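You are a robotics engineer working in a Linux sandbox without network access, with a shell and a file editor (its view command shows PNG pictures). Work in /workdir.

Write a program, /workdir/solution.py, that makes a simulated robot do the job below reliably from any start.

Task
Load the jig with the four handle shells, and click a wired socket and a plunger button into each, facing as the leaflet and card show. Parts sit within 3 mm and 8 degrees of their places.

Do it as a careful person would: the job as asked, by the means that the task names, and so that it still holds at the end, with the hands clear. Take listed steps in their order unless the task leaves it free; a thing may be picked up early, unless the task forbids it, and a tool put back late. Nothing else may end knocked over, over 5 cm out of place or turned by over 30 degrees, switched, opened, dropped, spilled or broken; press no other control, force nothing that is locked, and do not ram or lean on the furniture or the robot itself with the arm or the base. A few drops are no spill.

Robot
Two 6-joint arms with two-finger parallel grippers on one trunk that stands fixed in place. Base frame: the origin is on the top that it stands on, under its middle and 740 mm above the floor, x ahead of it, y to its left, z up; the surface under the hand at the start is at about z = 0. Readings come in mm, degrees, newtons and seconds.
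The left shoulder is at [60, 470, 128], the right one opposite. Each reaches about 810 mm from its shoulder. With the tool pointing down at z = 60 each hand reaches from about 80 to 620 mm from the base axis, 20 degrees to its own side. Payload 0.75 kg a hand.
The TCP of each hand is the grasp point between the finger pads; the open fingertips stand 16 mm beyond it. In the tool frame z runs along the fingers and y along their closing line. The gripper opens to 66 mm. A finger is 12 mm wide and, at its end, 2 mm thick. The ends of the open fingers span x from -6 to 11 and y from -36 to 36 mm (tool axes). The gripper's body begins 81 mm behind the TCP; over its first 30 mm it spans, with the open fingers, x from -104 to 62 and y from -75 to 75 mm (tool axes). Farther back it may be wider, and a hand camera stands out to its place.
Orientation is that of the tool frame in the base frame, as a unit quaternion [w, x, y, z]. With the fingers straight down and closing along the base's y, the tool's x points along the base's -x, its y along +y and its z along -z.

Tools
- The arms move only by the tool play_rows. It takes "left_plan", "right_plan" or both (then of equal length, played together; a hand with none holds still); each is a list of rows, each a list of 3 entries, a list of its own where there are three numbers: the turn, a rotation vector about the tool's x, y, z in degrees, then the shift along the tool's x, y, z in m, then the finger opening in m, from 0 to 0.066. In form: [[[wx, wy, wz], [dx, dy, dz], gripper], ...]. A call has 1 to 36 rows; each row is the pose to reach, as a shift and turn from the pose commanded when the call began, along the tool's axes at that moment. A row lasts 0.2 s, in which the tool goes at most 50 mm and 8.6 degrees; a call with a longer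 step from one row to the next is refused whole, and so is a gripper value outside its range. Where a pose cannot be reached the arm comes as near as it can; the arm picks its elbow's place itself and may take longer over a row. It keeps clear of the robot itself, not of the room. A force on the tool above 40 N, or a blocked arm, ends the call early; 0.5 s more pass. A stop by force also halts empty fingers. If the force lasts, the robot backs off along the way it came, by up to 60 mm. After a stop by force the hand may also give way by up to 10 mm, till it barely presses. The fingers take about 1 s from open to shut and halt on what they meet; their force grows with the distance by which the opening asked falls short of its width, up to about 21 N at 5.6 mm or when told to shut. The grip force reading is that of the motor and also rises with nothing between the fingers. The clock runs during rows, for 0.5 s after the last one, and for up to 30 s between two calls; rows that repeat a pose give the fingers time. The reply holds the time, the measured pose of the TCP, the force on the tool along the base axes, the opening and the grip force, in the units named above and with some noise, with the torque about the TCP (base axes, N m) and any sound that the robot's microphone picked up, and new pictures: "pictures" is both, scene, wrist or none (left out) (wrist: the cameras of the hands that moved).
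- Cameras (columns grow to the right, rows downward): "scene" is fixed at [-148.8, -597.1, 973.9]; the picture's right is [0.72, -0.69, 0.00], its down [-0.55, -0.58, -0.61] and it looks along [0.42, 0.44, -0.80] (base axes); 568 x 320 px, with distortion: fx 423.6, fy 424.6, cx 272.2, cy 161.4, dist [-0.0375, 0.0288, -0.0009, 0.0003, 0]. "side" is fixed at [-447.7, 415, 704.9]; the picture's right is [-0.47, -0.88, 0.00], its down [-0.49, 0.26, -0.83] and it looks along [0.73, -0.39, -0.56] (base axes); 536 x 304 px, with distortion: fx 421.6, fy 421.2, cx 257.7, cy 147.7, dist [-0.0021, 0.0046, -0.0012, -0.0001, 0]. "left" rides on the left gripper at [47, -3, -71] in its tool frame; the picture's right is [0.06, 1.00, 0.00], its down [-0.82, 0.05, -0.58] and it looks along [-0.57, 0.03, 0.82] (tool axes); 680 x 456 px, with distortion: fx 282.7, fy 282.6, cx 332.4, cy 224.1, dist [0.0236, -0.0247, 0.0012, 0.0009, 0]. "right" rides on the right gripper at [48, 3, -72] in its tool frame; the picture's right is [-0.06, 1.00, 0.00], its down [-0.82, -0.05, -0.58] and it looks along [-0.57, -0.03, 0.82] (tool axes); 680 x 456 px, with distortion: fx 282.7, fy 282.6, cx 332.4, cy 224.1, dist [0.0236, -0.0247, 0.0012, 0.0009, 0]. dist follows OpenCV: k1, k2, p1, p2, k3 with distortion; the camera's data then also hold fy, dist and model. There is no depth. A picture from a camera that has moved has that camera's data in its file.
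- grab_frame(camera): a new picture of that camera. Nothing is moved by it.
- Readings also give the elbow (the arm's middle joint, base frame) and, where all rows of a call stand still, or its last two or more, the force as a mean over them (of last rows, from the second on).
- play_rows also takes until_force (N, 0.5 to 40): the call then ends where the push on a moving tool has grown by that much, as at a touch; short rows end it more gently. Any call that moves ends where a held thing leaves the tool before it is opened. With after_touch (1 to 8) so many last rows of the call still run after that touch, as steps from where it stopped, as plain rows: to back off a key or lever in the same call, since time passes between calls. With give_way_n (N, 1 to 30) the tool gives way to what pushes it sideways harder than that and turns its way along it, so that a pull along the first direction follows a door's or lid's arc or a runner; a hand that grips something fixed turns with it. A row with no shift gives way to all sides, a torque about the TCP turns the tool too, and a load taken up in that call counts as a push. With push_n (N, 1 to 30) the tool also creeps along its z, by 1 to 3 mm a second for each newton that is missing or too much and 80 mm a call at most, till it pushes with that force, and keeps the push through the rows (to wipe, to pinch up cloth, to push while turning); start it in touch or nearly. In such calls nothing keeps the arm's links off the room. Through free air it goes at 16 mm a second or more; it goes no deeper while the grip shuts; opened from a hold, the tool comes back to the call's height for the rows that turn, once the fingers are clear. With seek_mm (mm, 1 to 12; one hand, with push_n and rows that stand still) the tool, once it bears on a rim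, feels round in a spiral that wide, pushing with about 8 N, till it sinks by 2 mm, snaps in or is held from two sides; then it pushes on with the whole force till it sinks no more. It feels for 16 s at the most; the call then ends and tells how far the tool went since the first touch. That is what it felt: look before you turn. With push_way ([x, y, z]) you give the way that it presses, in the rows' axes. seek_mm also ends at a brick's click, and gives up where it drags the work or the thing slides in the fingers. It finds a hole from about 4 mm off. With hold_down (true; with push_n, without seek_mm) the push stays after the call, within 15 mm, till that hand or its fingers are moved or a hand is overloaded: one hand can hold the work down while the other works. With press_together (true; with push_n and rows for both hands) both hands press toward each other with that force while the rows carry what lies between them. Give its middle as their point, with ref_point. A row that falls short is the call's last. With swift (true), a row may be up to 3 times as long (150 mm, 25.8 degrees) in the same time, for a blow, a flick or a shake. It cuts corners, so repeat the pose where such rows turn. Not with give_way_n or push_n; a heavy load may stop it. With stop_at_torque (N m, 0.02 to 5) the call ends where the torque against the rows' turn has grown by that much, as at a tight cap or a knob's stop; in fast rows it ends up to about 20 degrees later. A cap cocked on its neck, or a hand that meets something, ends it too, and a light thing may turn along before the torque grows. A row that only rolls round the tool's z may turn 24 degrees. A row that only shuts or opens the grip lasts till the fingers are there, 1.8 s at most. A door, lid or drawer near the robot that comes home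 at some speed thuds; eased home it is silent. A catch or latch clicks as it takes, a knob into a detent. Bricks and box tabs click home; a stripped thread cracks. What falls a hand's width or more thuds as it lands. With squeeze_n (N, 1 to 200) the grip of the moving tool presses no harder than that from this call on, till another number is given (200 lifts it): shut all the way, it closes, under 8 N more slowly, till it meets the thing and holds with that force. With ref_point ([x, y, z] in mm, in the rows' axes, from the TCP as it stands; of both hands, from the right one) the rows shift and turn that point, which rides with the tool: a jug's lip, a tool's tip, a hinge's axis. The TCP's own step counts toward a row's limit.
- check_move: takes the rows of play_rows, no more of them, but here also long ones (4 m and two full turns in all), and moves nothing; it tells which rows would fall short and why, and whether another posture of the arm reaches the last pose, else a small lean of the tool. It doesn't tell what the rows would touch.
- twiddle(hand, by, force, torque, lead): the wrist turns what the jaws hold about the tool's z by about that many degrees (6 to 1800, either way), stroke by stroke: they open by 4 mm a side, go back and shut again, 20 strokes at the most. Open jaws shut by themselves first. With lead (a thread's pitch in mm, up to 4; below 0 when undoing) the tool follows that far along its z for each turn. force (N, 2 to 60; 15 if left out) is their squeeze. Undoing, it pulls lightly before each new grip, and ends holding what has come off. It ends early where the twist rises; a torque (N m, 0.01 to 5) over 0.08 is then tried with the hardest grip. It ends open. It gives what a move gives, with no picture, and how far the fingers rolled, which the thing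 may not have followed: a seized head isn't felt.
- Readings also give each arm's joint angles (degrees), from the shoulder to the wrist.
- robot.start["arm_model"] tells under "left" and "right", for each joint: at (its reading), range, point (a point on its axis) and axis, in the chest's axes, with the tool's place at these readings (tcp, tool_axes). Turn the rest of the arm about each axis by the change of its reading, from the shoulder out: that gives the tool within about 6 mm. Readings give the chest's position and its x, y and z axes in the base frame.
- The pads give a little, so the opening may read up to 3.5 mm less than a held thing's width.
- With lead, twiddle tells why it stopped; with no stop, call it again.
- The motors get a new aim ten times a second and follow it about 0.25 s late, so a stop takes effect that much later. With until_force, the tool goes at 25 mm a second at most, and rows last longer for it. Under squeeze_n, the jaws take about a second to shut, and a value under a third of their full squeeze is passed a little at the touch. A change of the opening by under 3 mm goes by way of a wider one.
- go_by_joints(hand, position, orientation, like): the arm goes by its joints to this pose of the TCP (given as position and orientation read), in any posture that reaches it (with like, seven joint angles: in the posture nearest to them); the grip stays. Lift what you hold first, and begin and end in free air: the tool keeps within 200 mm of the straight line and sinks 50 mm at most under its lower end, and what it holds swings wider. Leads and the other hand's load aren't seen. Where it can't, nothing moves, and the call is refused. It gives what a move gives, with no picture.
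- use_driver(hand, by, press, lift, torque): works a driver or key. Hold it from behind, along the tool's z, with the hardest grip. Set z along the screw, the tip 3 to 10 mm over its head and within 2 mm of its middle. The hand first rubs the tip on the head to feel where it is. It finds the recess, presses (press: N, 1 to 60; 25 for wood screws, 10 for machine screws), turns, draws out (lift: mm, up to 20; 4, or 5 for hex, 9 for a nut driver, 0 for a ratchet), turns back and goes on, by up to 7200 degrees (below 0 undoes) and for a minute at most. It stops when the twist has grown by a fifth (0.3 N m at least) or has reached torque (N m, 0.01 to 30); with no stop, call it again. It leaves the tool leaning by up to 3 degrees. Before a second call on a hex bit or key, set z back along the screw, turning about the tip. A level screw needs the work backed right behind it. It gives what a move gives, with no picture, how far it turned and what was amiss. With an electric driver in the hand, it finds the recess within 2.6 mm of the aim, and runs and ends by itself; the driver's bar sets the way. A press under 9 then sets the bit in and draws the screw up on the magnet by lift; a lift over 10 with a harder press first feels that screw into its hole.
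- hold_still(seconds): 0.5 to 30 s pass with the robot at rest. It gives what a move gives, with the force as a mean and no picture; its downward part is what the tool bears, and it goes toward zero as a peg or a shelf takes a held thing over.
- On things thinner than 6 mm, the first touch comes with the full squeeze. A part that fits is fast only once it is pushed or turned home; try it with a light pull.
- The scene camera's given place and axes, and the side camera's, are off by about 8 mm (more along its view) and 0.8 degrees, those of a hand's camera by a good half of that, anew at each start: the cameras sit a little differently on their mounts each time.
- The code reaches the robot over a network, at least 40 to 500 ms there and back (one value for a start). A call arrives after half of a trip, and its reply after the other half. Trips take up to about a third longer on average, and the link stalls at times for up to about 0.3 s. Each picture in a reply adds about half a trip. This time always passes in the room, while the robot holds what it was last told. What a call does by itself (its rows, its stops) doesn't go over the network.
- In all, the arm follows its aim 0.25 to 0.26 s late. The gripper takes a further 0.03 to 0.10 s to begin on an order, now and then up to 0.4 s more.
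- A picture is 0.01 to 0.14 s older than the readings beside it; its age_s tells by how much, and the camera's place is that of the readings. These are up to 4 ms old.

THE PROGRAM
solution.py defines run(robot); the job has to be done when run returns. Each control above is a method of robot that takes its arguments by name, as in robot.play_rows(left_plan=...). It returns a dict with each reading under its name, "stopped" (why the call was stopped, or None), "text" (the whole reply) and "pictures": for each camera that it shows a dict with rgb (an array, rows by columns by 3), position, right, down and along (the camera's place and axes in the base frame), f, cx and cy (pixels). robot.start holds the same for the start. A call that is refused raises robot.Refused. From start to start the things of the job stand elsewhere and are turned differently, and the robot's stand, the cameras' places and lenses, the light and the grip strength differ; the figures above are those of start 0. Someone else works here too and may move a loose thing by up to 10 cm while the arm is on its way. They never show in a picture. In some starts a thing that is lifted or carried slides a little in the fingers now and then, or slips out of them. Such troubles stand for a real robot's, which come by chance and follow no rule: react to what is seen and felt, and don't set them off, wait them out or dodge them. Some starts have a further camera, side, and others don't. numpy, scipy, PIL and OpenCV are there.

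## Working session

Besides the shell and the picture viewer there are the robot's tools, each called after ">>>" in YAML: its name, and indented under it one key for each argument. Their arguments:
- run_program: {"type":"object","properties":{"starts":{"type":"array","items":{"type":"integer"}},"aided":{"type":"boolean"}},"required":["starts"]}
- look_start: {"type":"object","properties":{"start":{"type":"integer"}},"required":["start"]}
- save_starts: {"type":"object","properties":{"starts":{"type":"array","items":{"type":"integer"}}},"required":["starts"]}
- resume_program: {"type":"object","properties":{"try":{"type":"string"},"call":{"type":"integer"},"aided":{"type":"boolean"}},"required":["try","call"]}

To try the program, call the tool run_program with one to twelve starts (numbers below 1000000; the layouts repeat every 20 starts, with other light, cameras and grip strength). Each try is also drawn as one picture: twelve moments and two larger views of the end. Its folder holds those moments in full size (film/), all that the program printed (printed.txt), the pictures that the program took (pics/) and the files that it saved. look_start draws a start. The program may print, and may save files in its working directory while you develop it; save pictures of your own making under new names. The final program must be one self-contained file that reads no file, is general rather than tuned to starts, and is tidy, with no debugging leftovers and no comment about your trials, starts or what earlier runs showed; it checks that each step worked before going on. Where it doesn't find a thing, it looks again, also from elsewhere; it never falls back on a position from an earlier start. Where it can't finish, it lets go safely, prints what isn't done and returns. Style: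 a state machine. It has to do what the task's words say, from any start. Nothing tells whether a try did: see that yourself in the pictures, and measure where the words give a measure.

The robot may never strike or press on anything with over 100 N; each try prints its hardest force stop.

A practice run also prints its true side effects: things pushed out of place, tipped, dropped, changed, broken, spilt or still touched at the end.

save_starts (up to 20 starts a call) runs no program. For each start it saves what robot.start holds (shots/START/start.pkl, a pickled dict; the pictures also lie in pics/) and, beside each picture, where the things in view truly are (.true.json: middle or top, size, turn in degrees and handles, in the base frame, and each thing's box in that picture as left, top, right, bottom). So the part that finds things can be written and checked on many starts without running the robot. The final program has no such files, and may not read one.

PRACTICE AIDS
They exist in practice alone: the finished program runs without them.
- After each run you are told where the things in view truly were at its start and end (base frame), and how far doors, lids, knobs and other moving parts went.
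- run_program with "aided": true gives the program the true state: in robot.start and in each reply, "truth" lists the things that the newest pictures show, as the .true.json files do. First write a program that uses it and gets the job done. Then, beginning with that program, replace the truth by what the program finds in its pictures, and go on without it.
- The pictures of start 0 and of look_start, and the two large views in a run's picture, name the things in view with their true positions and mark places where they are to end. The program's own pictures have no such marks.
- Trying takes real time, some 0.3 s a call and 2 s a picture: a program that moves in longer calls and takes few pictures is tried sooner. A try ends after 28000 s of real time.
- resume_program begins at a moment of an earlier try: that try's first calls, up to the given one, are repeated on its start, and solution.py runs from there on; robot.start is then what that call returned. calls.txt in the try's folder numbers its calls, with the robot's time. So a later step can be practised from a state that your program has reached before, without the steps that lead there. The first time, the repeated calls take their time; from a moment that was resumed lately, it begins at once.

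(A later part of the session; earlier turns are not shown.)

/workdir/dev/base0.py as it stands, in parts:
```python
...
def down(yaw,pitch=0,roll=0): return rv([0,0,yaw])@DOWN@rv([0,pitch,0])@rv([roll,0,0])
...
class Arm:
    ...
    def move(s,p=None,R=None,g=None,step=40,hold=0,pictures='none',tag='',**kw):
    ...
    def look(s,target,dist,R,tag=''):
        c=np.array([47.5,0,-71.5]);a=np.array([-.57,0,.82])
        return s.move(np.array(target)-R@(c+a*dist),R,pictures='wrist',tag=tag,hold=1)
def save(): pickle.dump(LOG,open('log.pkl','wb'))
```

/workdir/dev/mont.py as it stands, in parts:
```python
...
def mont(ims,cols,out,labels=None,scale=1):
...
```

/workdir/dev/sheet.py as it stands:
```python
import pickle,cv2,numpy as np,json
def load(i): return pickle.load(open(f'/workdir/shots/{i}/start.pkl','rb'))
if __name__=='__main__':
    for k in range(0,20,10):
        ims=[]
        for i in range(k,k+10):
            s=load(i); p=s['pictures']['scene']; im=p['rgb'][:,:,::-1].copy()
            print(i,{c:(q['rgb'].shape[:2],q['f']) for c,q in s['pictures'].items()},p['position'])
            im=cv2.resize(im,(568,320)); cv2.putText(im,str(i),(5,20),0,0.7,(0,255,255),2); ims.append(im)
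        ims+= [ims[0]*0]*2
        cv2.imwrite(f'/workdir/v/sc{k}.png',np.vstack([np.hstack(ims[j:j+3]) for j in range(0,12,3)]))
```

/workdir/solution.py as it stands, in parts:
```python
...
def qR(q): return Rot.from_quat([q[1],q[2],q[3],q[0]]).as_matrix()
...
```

View /workdir/v/m1.png

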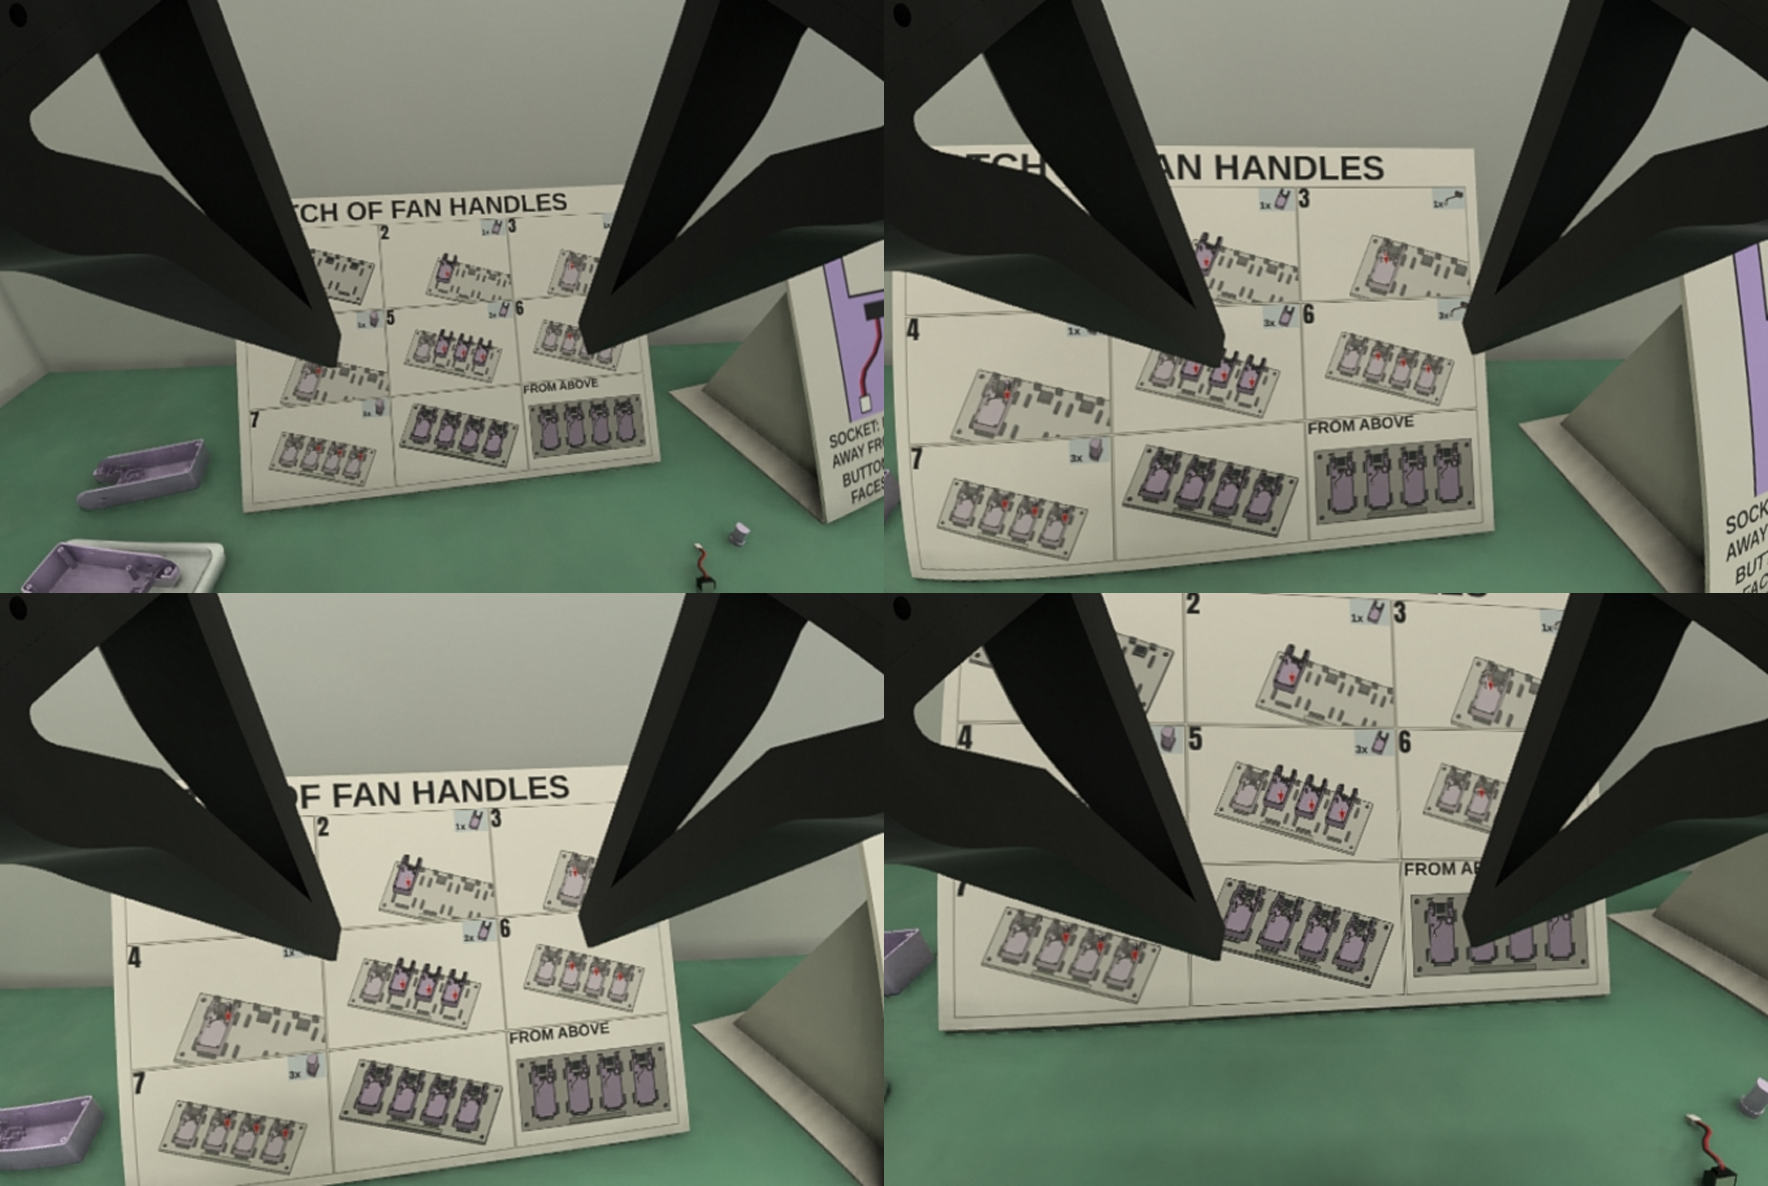

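View /workdir/v/m.png

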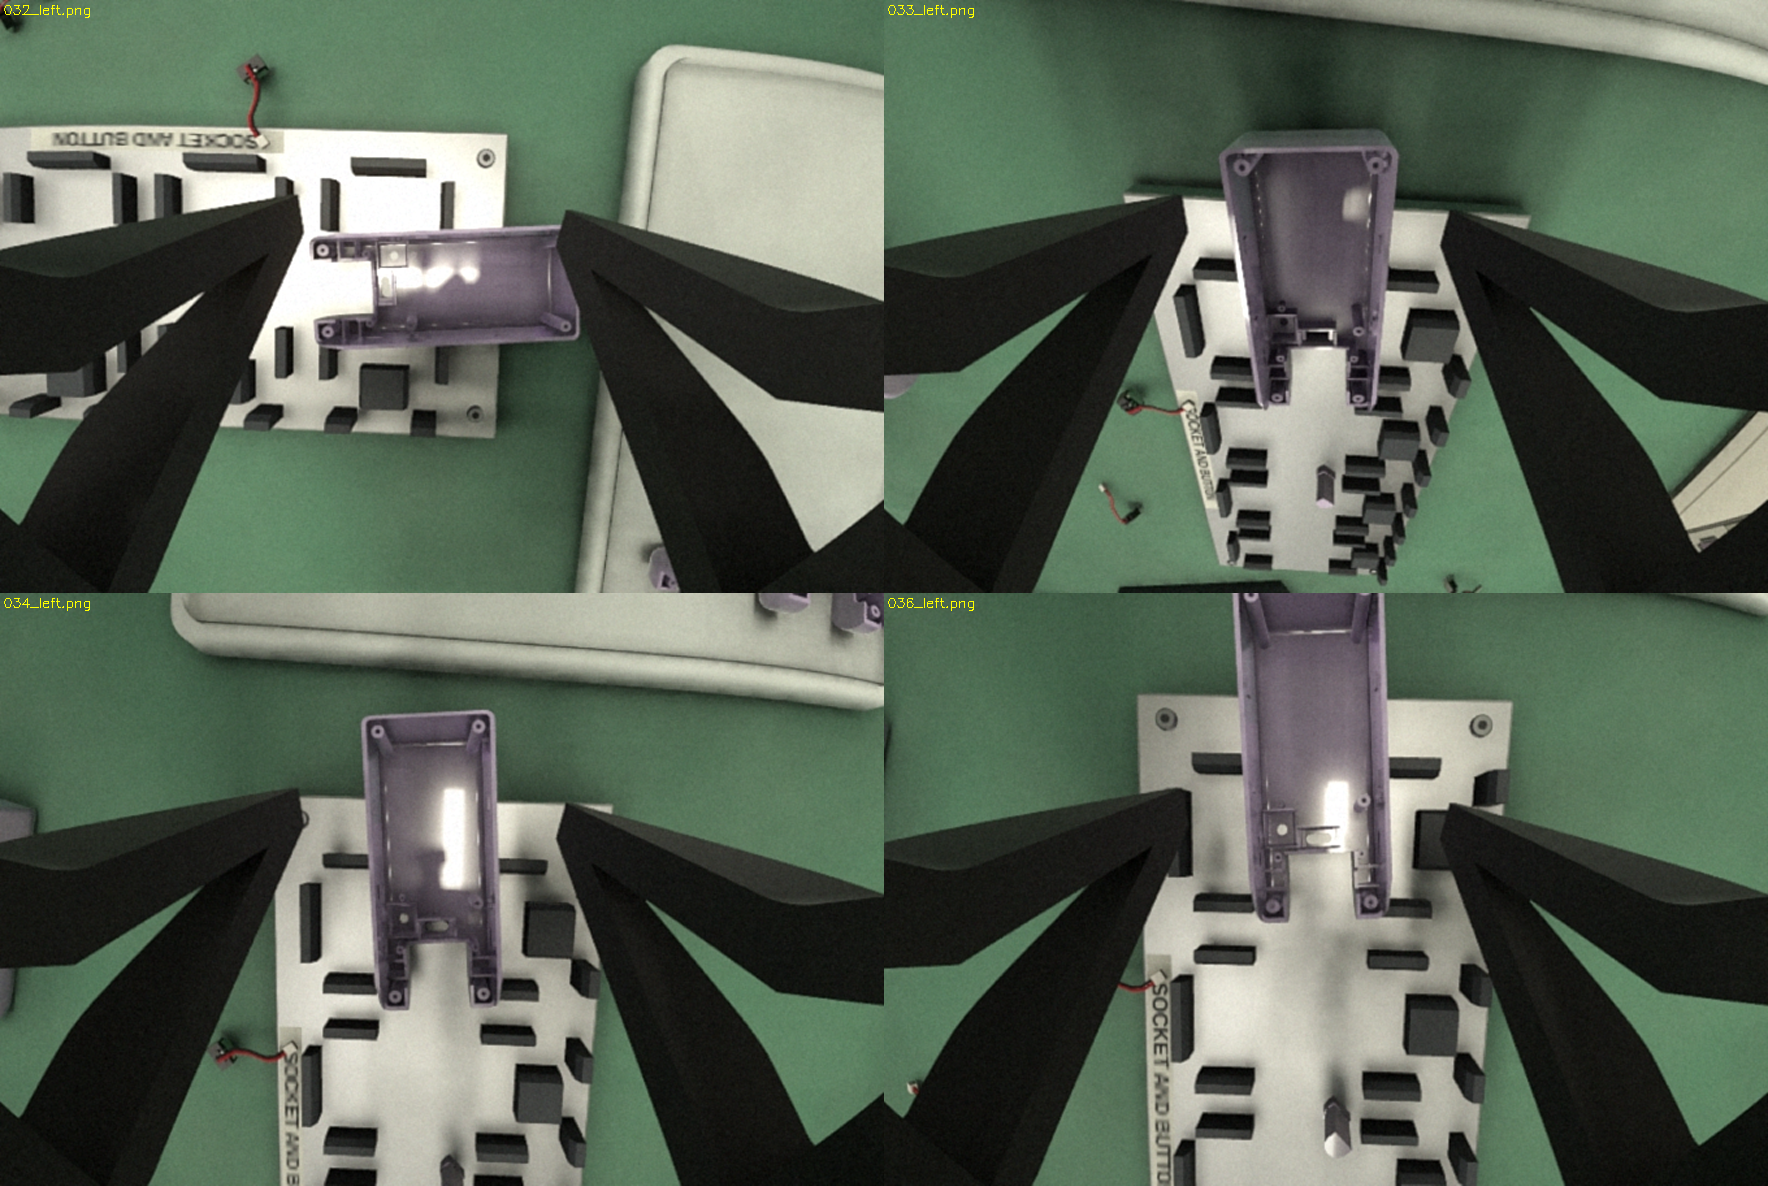

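```bash
cd /workdir; python3 - <<'E'
import pickle,numpy as np,sys
sys.path.insert(0,'dev')
from sheet import load
np.set_printoptions(suppress=True,precision=2,linewidth=150)
for i in range(20):
    s=load(i); m=s['arm_model']
    for h in ('left','right'):
        P=np.array(m[h]['point']);t=np.array(m[h]['tcp'])
        if h=='left': print(i,s['chest position'],end=' ')
        print(P[1],np.linalg.norm(P[3]-P[1]).round(1),np.linalg.norm(P[5]-P[3]).round(1),np.linalg.norm(t-P[5]).round(1),end=' ')
    print()
for h in ('left','right'):
  for i in range(6):
    s=load(i)
    from base0 import qR
    R=qR(s[h+'_orientation']);p=np.array(s[h+'_position']);c=s['pictures'][h]
    print(h,R.T@(c['position']-p),(R.T@c['right']).round(3)*100,(R.T@c['along']).round(3)*100,c['cx'],c['cy'],c['fy'],c['dist']*100)
E
grep -c . runs/003_start0/printed.txt; ls -l --time-style=full-iso runs/003_start0/pics | awk '{print $7,$9}' | sed -n '2p;10p;20p;50p'; ls -l --time-style=full-iso solution.py runs/003_start0/film.png
```

```text
0 [-0.0, -0.0, 128.0] [ 60. 470.   0.] 305.9 299.9 199.7 [  60. -470.    0.] 305.9 300.0 199.8 
1 [0.0, 0.0, 127.8] [ 60. 470.   0.] 305.9 300.0 199.7 [  60. -470.    0.] 305.9 300.0 199.7 
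2 [0.1, -0.1, 128.0] [ 60. 470.   0.] 305.9 300.0 199.8 [  60. -470.    0.] 305.9 300.0 199.7 
3 [-0.3, -0.2, 127.7] [ 60. 470.   0.] 305.8 300.0 199.8 [  60. -470.    0.] 305.9 299.9 199.7 
4 [-0.1, -0.0, 128.0] [ 60. 470.   0.] 305.9 300.0 199.7 [  60. -470.    0.] 305.9 300.0 199.7 
5 [-0.1, -0.2, 128.2] [ 60. 470.   0.] 305.9 300.1 199.7 [  60. -470.    0.] 305.9 300.0 199.7 
6 [-0.1, 0.0, 128.0] [ 60. 470.   0.] 305.8 300.0 199.7 [  60. -470.    0.] 305.9 300.0 199.7 
7 [0.2, -0.1, 128.1] [ 60. 470.   0.] 305.9 299.9 199.8 [  60. -470.    0.] 305.9 300.0 199.8 
8 [0.0, -0.1, 128.0] [ 60. 470.   0.] 305.9 300.0 199.7 [  60. -470.    0.] 305.9 300.0 199.7 
9 [-0.0, -0.1, 127.9] [ 60. 470.   0.] 305.9 299.9 199.8 [  60. -470.    0.] 305.8 300.0 199.7 
10 [0.1, -0.3, 127.9] [ 60. 470.   0.] 305.9 300.0 199.8 [  60. -470.    0.] 305.9 299.9 199.7 
11 [0.0, 0.0, 127.9] [ 60. 470.   0.] 305.9 299.9 199.7 [  60. -470.    0.] 305.9 300.0 199.7 
12 [0.0, -0.0, 128.1] [ 60. 470.   0.] 305.9 300.0 199.7 [  60. -470.    0.] 305.9 300.0 199.8 
13 [0.0, -0.1, 128.1] [ 60. 470.   0.] 305.8 300.0 199.7 [  60. -470.    0.] 305.9 300.1 199.7 
14 [-0.2, -0.1, 128.1] [ 60. 470.   0.] 305.9 300.1 199.8 [  60. -470.    0.] 305.9 300.0 199.7 
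15 [0.0, 0.0, 128.0] [ 60. 470.   0.] 305.9 300.0 199.8 [  60. -470.    0.] 305.8 300.0 199.7 
16 [0.1, -0.0, 127.8] [ 60. 470.   0.] 305.9 300.1 199.8 [  60. -470.    0.] 305.9 300.1 199.8 
17 [0.0, -0.0, 128.1] [ 60. 470.   0.] 305.9 300.0 199.7 [  60. -470.    0.] 305.9 299.9 199.7 
18 [0.0, 0.2, 127.9] [ 60. 470.   0.] 305.8 300.0 199.7 [  60. -470.    0.] 305.8 300.0 199.8 
19 [-0.0, -0.0, 128.0] [ 60. 470.   0.] 305.9 300.0 199.7 [  60. -470.    0.] 305.9 300.0 199.7 
left [ 47.93  -2.98 -71.95] [ 6.  99.8 -0.1] [-57.5   3.5  81.8] 332.4 224.1 282.6 [ 2.36 -2.47  0.12  0.09  0.  ]
left [ 47.88  -2.68 -71.85] [ 6.  99.8  0.3] [-57.5   3.2  81.7] 332.4 224.1 282.6 [ 2.36 -2.47  0.12  0.09  0.  ]
left [ 47.32  -2.65 -72.24] [ 6.3 99.8 -0. ] [-57.2   3.6  81.9] 332.4 224.1 282.6 [ 2.36 -2.47  0.12  0.09  0.  ]
left [ 47.23  -3.07 -72.24] [ 5.9 99.8 -0.2] [-57.3   3.5  81.9] 332.4 224.1 282.6 [ 2.36 -2.47  0.12  0.09  0.  ]
left [ 47.33  -2.42 -71.84] [ 6.1 99.8  0.1] [-57.4   3.4  81.8] 332.4 224.1 282.6 [ 2.36 -2.47  0.12  0.09  0.  ]
left [ 47.24  -2.88 -72.05] [ 6.  99.8  0.2] [-57.5   3.3  81.8] 332.4 224.1 282.6 [ 2.36 -2.47  0.12  0.09  0.  ]
right [ 47.87   2.43 -71.24] [-5.9 99.8 -0.2] [-57.3  -3.3  81.9] 332.4 224.1 282.6 [ 2.36 -2.47  0.12  0.09  0.  ]
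right [ 47.83   3.19 -71.05] [-5.9 99.8  0.2] [-57.6  -3.6  81.7] 332.4 224.1 282.6 [ 2.36 -2.47  0.12  0.09  0.  ]
right [ 47.16   3.04 -71.27] [-5.8 99.8  0. ] [-57.3  -3.3  81.9] 332.4 224.1 282.6 [ 2.36 -2.47  0.12  0.09  0.  ]
right [ 47.66   2.78 -71.15] [-6.  99.8 -0.2] [-57.5  -3.3  81.7] 332.4 224.1 282.6 [ 2.36 -2.47  0.12  0.09  0.  ]
right [ 47.22   3.02 -71.44] [-6.  99.8  0.2] [-57.3  -3.6  81.9] 332.4 224.1 282.6 [ 2.36 -2.47  0.12  0.09  0.  ]
right [ 46.92   3.09 -70.65] [-5.9 99.8  0.1] [-57.4  -3.5  81.8] 332.4 224.1 282.6 [ 2.36 -2.47  0.12  0.09  0.  ]
51
00:00:00.000000000 000_left.json
00:00:00.000000000 002_right.json
00:00:00.000000000 008_right.json
00:00:00.000000000 036_left.json
-rw-r--r-- 1 agent agent 1285981 1970-01-01 00:00:00.000000000 +0000 runs/003_start0/film.png
-rw-r--r-- 1 agent agent    3230 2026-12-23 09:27:40.412588033 +0000 solution.py
```

```bash
cd /workdir; cat >> dev/base0.py <<'E'
def reach(side,p,R):
    sh=np.array([60,470 if side=='left' else -470,128.]);return np.linalg.norm(np.array(p)-R[:,2]*199.75-sh)
E
cat dev/base0.py > solution.py; cat >> solution.py <<'E'
def run(robot):
    L=Arm(robot,'left');R=Arm(robot,'right')
    L.move([250,330,280])
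    print(robot.check_move(right_plan=[[[0,0,0],[0,0.01,0],0.066],[[0,0,0],[-0.2,0.3,0],0.066]]))
    R.move([400,-230,150],down(0))
    for y in (0,45,90,135):
        R.look([457,-234,3],112,down(y),'sock')
    R.look([457,-234,3],112,down(90,30),'sock')
    R.look([457,-234,3],125,down(45,-25),'sock')
    R.move([400,-260,100],down(0))
    for y in (-45,-90):
        R.look([457,-234,3],112,down(y),'sock')
    R.move([430,-260,100],down(0))
    for y in (-60,0,60,120):
        R.look([476,-279,10],118,down(y),'but')
    R.look([476,-279,10],118,down(60,30),'but')
    R.look([476,-279,10],135,down(60,-25),'but')
    R.move([300,-300,200],down(0))
    R.look([225,-332,10],200,down(0),'block')
    R.look([550,-450,130],300,down(-15,-15),'card')
    R.move([300,-200,200],down(0))
    R.look([300,-60,10],260,down(0,30),'jig')
    R.look([300,-90,10],170,down(0,30),'jig')
    R.look([300,-90,10],170,down(0,0),'jig')
    R.look([300,-50,10],200,down(60,0),'jig')
    R.move([300,-330,250],down(0))
    L.move([300,150,200])
    L.look([308,60,25],135,down(-86,33),'shell')
    L.look([308,60,25],130,down(-86,15),'shell')
    L.look([308,60,25],150,down(-130,15),'shell')
    L.look([308,60,25],150,down(-180,15),'shell')
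    L.move([300,100,120],down(-90))
    L.look([308,60,25],150,down(0,15),'shell')
    L.look([308,60,25],150,down(45,15),'shell')
    L.look([308,60,25],150,down(90,15),'shell')
    save()
E
```

```text
(no output)
```

>>> run_program:
  starts: [0]
  aided: true

```text
start 0: the program ran to its end; ended at 81 s after 37 calls; force stops 0; side effects: none; picture: runs/004_start0/film.png
truly, at the start (base frame, mm): handle shell middle [99.0, 61.0, 14.0], turned -104.0 degrees; handle shell middle [571.0, 277.0, 14.0], turned 103.0 degrees; handle shell middle [311.0, 87.0, 25.0], turned -86.0 degrees; handle shell middle [457.0, 235.0, 24.0], turned -97.0 degrees; wired socket middle [457.0, -234.0, 2.0], turned 178.0 degrees; plunger button middle [235.0, -405.0, 10.0], turned -175.0 degrees; wired socket middle [232.0, 4.0, 7.0], turned -146.0 degrees; plunger button middle [476.0, -279.0, 10.0], turned 30.0 degrees; wired socket middle [179.0, -119.0, 2.0], turned -41.0 degrees; plunger button middle [441.0, -426.0, 10.0], turned 8.0 degrees; wired socket middle [146.0, -63.0, 2.0], turned 0.0 degrees; plunger button middle [322.0, -49.0, 20.0], turned 132.0 degrees; long parts block middle [225.0, -332.0, 14.0], turned -73.0 degrees; narrow foam tray middle [355.0, 239.0, 8.0], turned -93.0 degrees; leaflet middle [640.0, -41.0, 133.0], turned -86.0 degrees; detail card middle [597.0, -458.0, 133.0], turned -78.0 degrees
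truly, at the end (base frame, mm): handle shell middle [99.0, 61.0, 14.0], turned -104.0 degrees; handle shell middle [571.0, 277.0, 14.0], turned 103.0 degrees; handle shell middle [311.0, 87.0, 25.0], turned -86.0 degrees; handle shell middle [457.0, 235.0, 24.0], turned -97.0 degrees; wired socket middle [454.0, -235.0, 2.0], turned 179.0 degrees; plunger button middle [235.0, -405.0, 10.0], turned -175.0 degrees; wired socket middle [232.0, 4.0, 7.0], turned -146.0 degrees; plunger button middle [475.0, -284.0, 10.0], turned 31.0 degrees; wired socket middle [179.0, -119.0, 2.0], turned -41.0 degrees; plunger button middle [441.0, -426.0, 10.0], turned 8.0 degrees; wired socket middle [146.0, -63.0, 2.0], turned 0.0 degrees; plunger button middle [322.0, -49.0, 20.0], turned 132.0 degrees; narrow foam tray middle [355.0, 239.0, 8.0], turned -93.0 degrees; long parts block middle [225.0, -332.0, 14.0], turned -73.0 degrees; leaflet middle [640.0, -41.0, 133.0], turned -86.0 degrees; detail card middle [597.0, -458.0, 133.0], turned -78.0 degrees
0.3] F [14.5, 7.2, -1.5] w 66.0 None
right but t=33.1 cmd [ 466.1 -296.1   35.3] err [-2.5  2.3 -9.1] [ 0.2  1.3 -0.1] F [2.9, 2.2, -3.6] w 66.0 None
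right but t=35.6 cmd [ 485.9 -296.1   35.3] err [-1.6  3.3  2.8] [ 0.7  0.  -0.3] F [-13.8, -5.1, -0.2] w 66.0 None
right but t=38.3 cmd [ 473.8 -282.9   41.8] err [0.1 1.2 2.7] [0.9 0.1 0.3] F [-16.8, -10.2, -0.4] w 66.0 None
right but t=40.6 cmd [ 454.4 -316.5   33.1] err [-2.6  3.8 -8.4] [0.6 1.7 0.3] F [13.1, 3.7, -4.8] w 66.0 None
right  t=43.3 cmd [ 300. -300.  200.] err [ 1.6 -0.8 -8. ] [-0.1  1.   0.2] F [2.8, 0.0, -7.2] w 66.0 None
right block t=45.1 cmd [ 158.5 -332.   102.5] err [-0.1 -0.4  0.3] [ 0.1  0.  -0.1] F [6.9, 8.3, 2.4] w 66.0 None
right card t=47.6 cmd [ 391.1 -407.4  266.6] err [-3.2  1.  -0.3] [ 1.3 -0.4  0.1] F [-9.5, -2.4, -7.6] w 66.0 None
right  t=49.5 cmd [ 300. -200.  200.] err [ 0.5 -1.3  3. ] [ 0.6 -0.5  0. ] F [-7.4, -8.3, -5.4] w 66.0 None
right jig t=51.1 cmd [283.6 -60.  183.1] err [ 1.7 -0.3  3.8] [ 0.5 -0.6 -0. ] F [-12.9, -17.0, -5.9] w 66.0 None
right jig t=52.6 cmd [291.2 -90.   93.5] err [ 1.4  2.6 -7.8] [-0.8  0.7  0.2] F [11.8, 12.2, -0.4] w 66.0 None
right jig t=54.3 cmd [250.6 -90.   77.9] err [ 1.3 -0.4 -9.3] [-1.1  0.6  0.1] F [7.0, 14.9, -1.7] w 66.0 None
right jig t=56.8 cmd [ 266.8 -107.6  102.5] err [ -1.2  -0.  -10.8] [-1.4  0.5 -0.3] F [2.0, 4.0, -7.3] w 66.0 None
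right  t=59.1 cmd [ 300. -330.  250.] err [ 0.7  1.3 -7.4] [0.  1.1 0.5] F [1.0, 1.2, -6.9] w 66.0 None
left  t=61.0 cmd [300. 150. 200.] err [-1.4  6.   3.7] [-0.1  0.   0. ] F [-5.8, 9.4, -3.1] w 66.0 None
left shell t=64.4 cmd [307.8  63.3  73.9] err [ 1.6 -1.2  2.8] [-0.5 -0.1  0.3] F [-11.4, 23.7, -2.1] w 66.0 None
left shell t=65.9 cmd [306.8  76.6  65.8] err [ -1.1  -0.5 -12.5] [1.6 0.7 0.1] F [9.0, -19.1, -1.5] w 66.0 None
left shell t=68.0 cmd [323.   77.9  84.6] err [ -0.2   0.2 -12.8] [1.1 0.9 0.3] F [9.2, -17.2, -1.0] w 66.0 None
left shell t=70.2 cmd [331.4  60.   84.6] err [ -1.1  -0.2 -11.8] [ 1.2  0.5 -0.2] F [7.2, -16.3, -0.8] w 66.0 None
left  t=73.3 cmd [300. 100. 120.] err [ 0.5 -2.5 -9.7] [ 1.   0.5 -0.5] F [7.2, -14.2, -2.4] w 66.0 None
left shell t=76.6 cmd [284.6  60.   84.6] err [-2.1  1.7  4.1] [ 0.  -0.4 -0.6] F [-7.7, 13.2, 0.4] w 66.0 None
left shell t=78.7 cmd [291.5  43.5  84.6] err [  0.4   0.6 -12.7] [ 1.3  0.8 -0.3] F [7.2, -9.1, -2.8] w 66.0 None
left shell t=80.8 cmd [308.   36.6  84.6] err [  1.3   1.1 -11.1] [ 1.4  0.8 -0.3] F [10.3, -12.7, -2.9] w 66.0 None
```

```bash
cd /workdir/runs; ls; ls 004_start0/pics/*.png | xargs -n1 basename | tr '\n' ' '; head -12 004_start0/printed.txt | cut -c1-600
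```

```text
002_start1
003_start0
004_start0
000_left.png 000_right.png 000_scene.png 000_side.png 004_right.png 006_right.png 007_right.png 008_right.png 010_right.png 011_right.png 014_right.png 015_right.png 018_right.png 019_right.png 020_right.png 022_right.png 023_right.png 025_right.png 027_right.png 029_right.png 031_right.png 033_right.png 034_right.png 035_right.png 039_left.png 041_left.png 042_left.png 043_left.png 046_left.png 048_left.png 049_left.png left  t=2.0 cmd [250. 330. 280.] err [ 1.3 -1.2 -1. ] [-0.3  0.1 -0.1] F [6.7, -6.9, 4.6] w 66.0 None
{'stopped': None, 'text': 'right hand would fall short: row 2 (row 2: the arm is stretched; short by 261.0 mm and 0.0 degrees; no clear posture reaches the last pose from here)', 'right hand would fall short': 'row 2 (row 2: the arm is stretched; short by 261.0 mm and 0.0 degrees; no clear posture reaches the last pose from here)', 'truth': [{'name': 'handle shell', 'centre': [99.0, 61.0, 14.0], 'size': [105.0, 44.0, 27.0], 'yaw': -104.0, 'tilt': 0, 'foot_top_z': [0.0, 27.0]}, {'name': 'handle shell', 'centre': [571.0, 277.0, 14.0], 'size': [105.0, 44.0, 27.0], 'yaw': 103.0, 'tilt': 0, 'foot_t
right  t=3.6 cmd [ 400. -230.  150.] err [0.2 0.8 3.1] [ 0.2  0.1 -0.1] F [3.9, 3.2, 5.0] w 66.0 None
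right sock t=5.2 cmd [ 440.7 -234.    23.3] err [1.1 2.6 6. ] [ 0.7 -0.3 -0.1] F [-0.5, -1.2, 5.2] w 66.0 None
right sock t=7.3 cmd [ 445.4 -245.6   23.3] err [-0.1  3.5  1.8] [ 0.6 -0.1 -0.2] F [4.6, 3.7, 2.8] w 66.0 None
right sock t=9.4 cmd [ 457.  -250.3   23.3] err [-1.8  2.3  3.7] [ 0.7 -0.1 -0.2] F [-7.0, -2.9, 2.4] w 66.0 None
right sock t=11.5 cmd [ 468.6 -245.6   23.3] err [-1.8  1.9  3.9] [ 0.8  0.1 -0.2] F [-7.0, -3.6, 2.4] w 66.0 None
right sock t=13.8 cmd [ 457.  -238.    28.8] err [0.3 0.9 4.2] [ 0.8 -0.   0. ] F [-12.2, -11.3, 0.3] w 66.0 None
right sock t=16.4 cmd [ 432.5 -258.5   21.1] err [ 3.2 -2.1 -0.4] [0.  0.1 0.3] F [8.1, -2.2, 5.6] w 65.0 None
right  t=18.5 cmd [ 400. -260.  100.] err [-0.4  0.2 -2.7] [0.2 0.2 0.2] F [-5.9, -4.5, -4.6] w 66.0 None
right sock t=20.6 cmd [ 445.4 -222.4   23.3] err [-1.2  1.6  3.8] [0.5 0.  0.1] F [-8.5, -6.2, 2.2] w 66.0 None
right sock t=22.6 cmd [ 457.  -217.7   23.3] err [-1.2  2.2  3.5] [0.6 0.  0.6] F [-12.3, -8.0, 1.0] w 66.0 None
```

```bash
cd /workdir/runs/004_start0/pics; python3 - <<'E'
import cv2,sys,numpy as np;sys.path.insert(0,'/workdir/dev');from mont import *
def crop(f,r=65):
    im=cv2.imread(f); b=im.astype(int)
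    red=((b[...,2]-b[...,1])>15)|((b[...,0]-b[...,1])>3)
    red[:,:235]=0;red[:,430:]=0;red[:100]=0;red[330:]=0
    ys,xs=np.nonzero(red);cx,cy=int(np.median(xs)),int(np.median(ys))
    c=im[cy-r:cy+r,cx-r:cx+r]
    return (255*(c/255.)**0.6).astype(np.uint8)
fs=['004','006','007','008','010','011','014','015']
mont([crop(f+'_right.png') for f in fs],4,'/workdir/v/m1.png',fs,scale=3.4)
fs=['018','019','020','022','023','025']
mont([crop(f+'_right.png',36) for f in fs],6,'/workdir/v/m2.png',fs,scale=4)
E
```

```text
(no output)
```

View /workdir/v/m1.png

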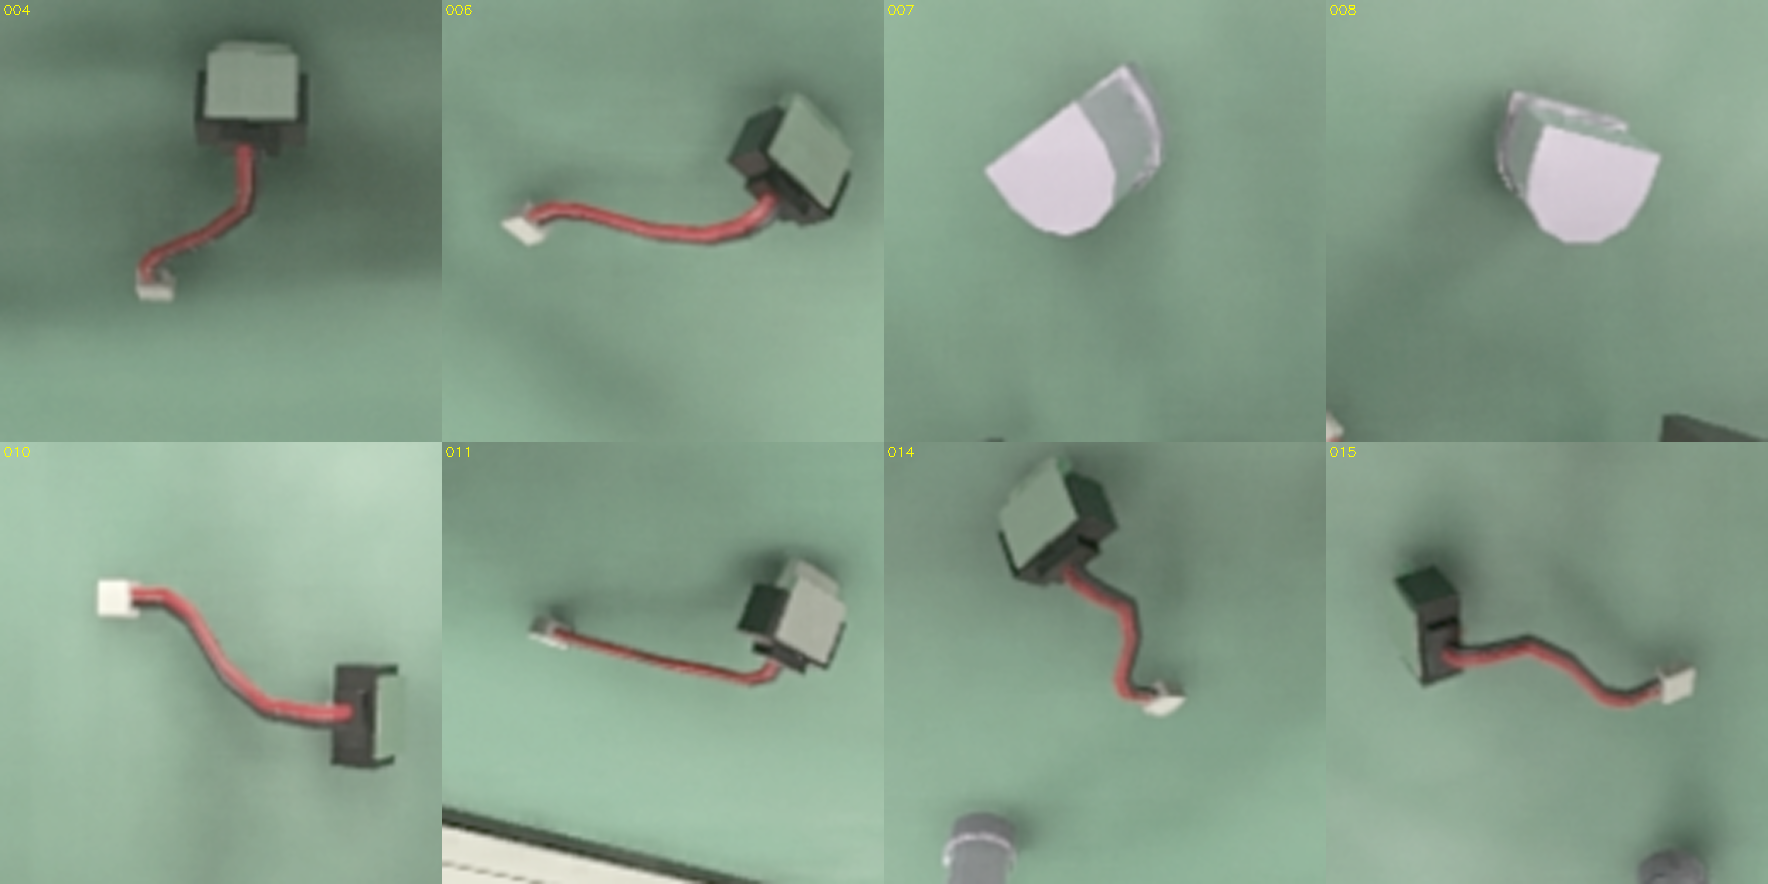

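View /workdir/v/m2.png

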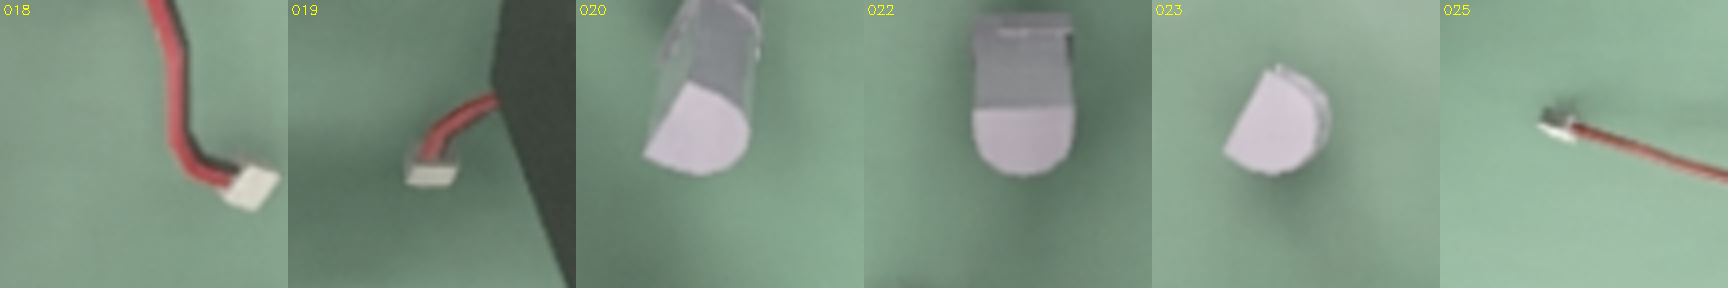

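```bash
cd /workdir/runs/004_start0/pics; python3 - <<'E'
import cv2,sys,numpy as np;sys.path.insert(0,'/workdir/dev');from mont import *
def crop(f,cx,cy,r=65):
    im=cv2.imread(f)
    c=im[cy-r:cy+r,cx-r:cx+r]
    return (255*(c/255.)**0.8).astype(np.uint8)
fs=['039','041','042','043','046','049']
mont([crop(f+'_left.png',335,195,80) for f in fs],3,'/workdir/v/m1.png',fs,scale=3.7)
mont([cv2.imread('029_right.png')[::-1,::-1],cv2.imread('031_right.png'),cv2.imread('033_right.png'),cv2.imread('035_right.png')],2,'/workdir/v/m2.png')
E
```

```text
(no output)
```

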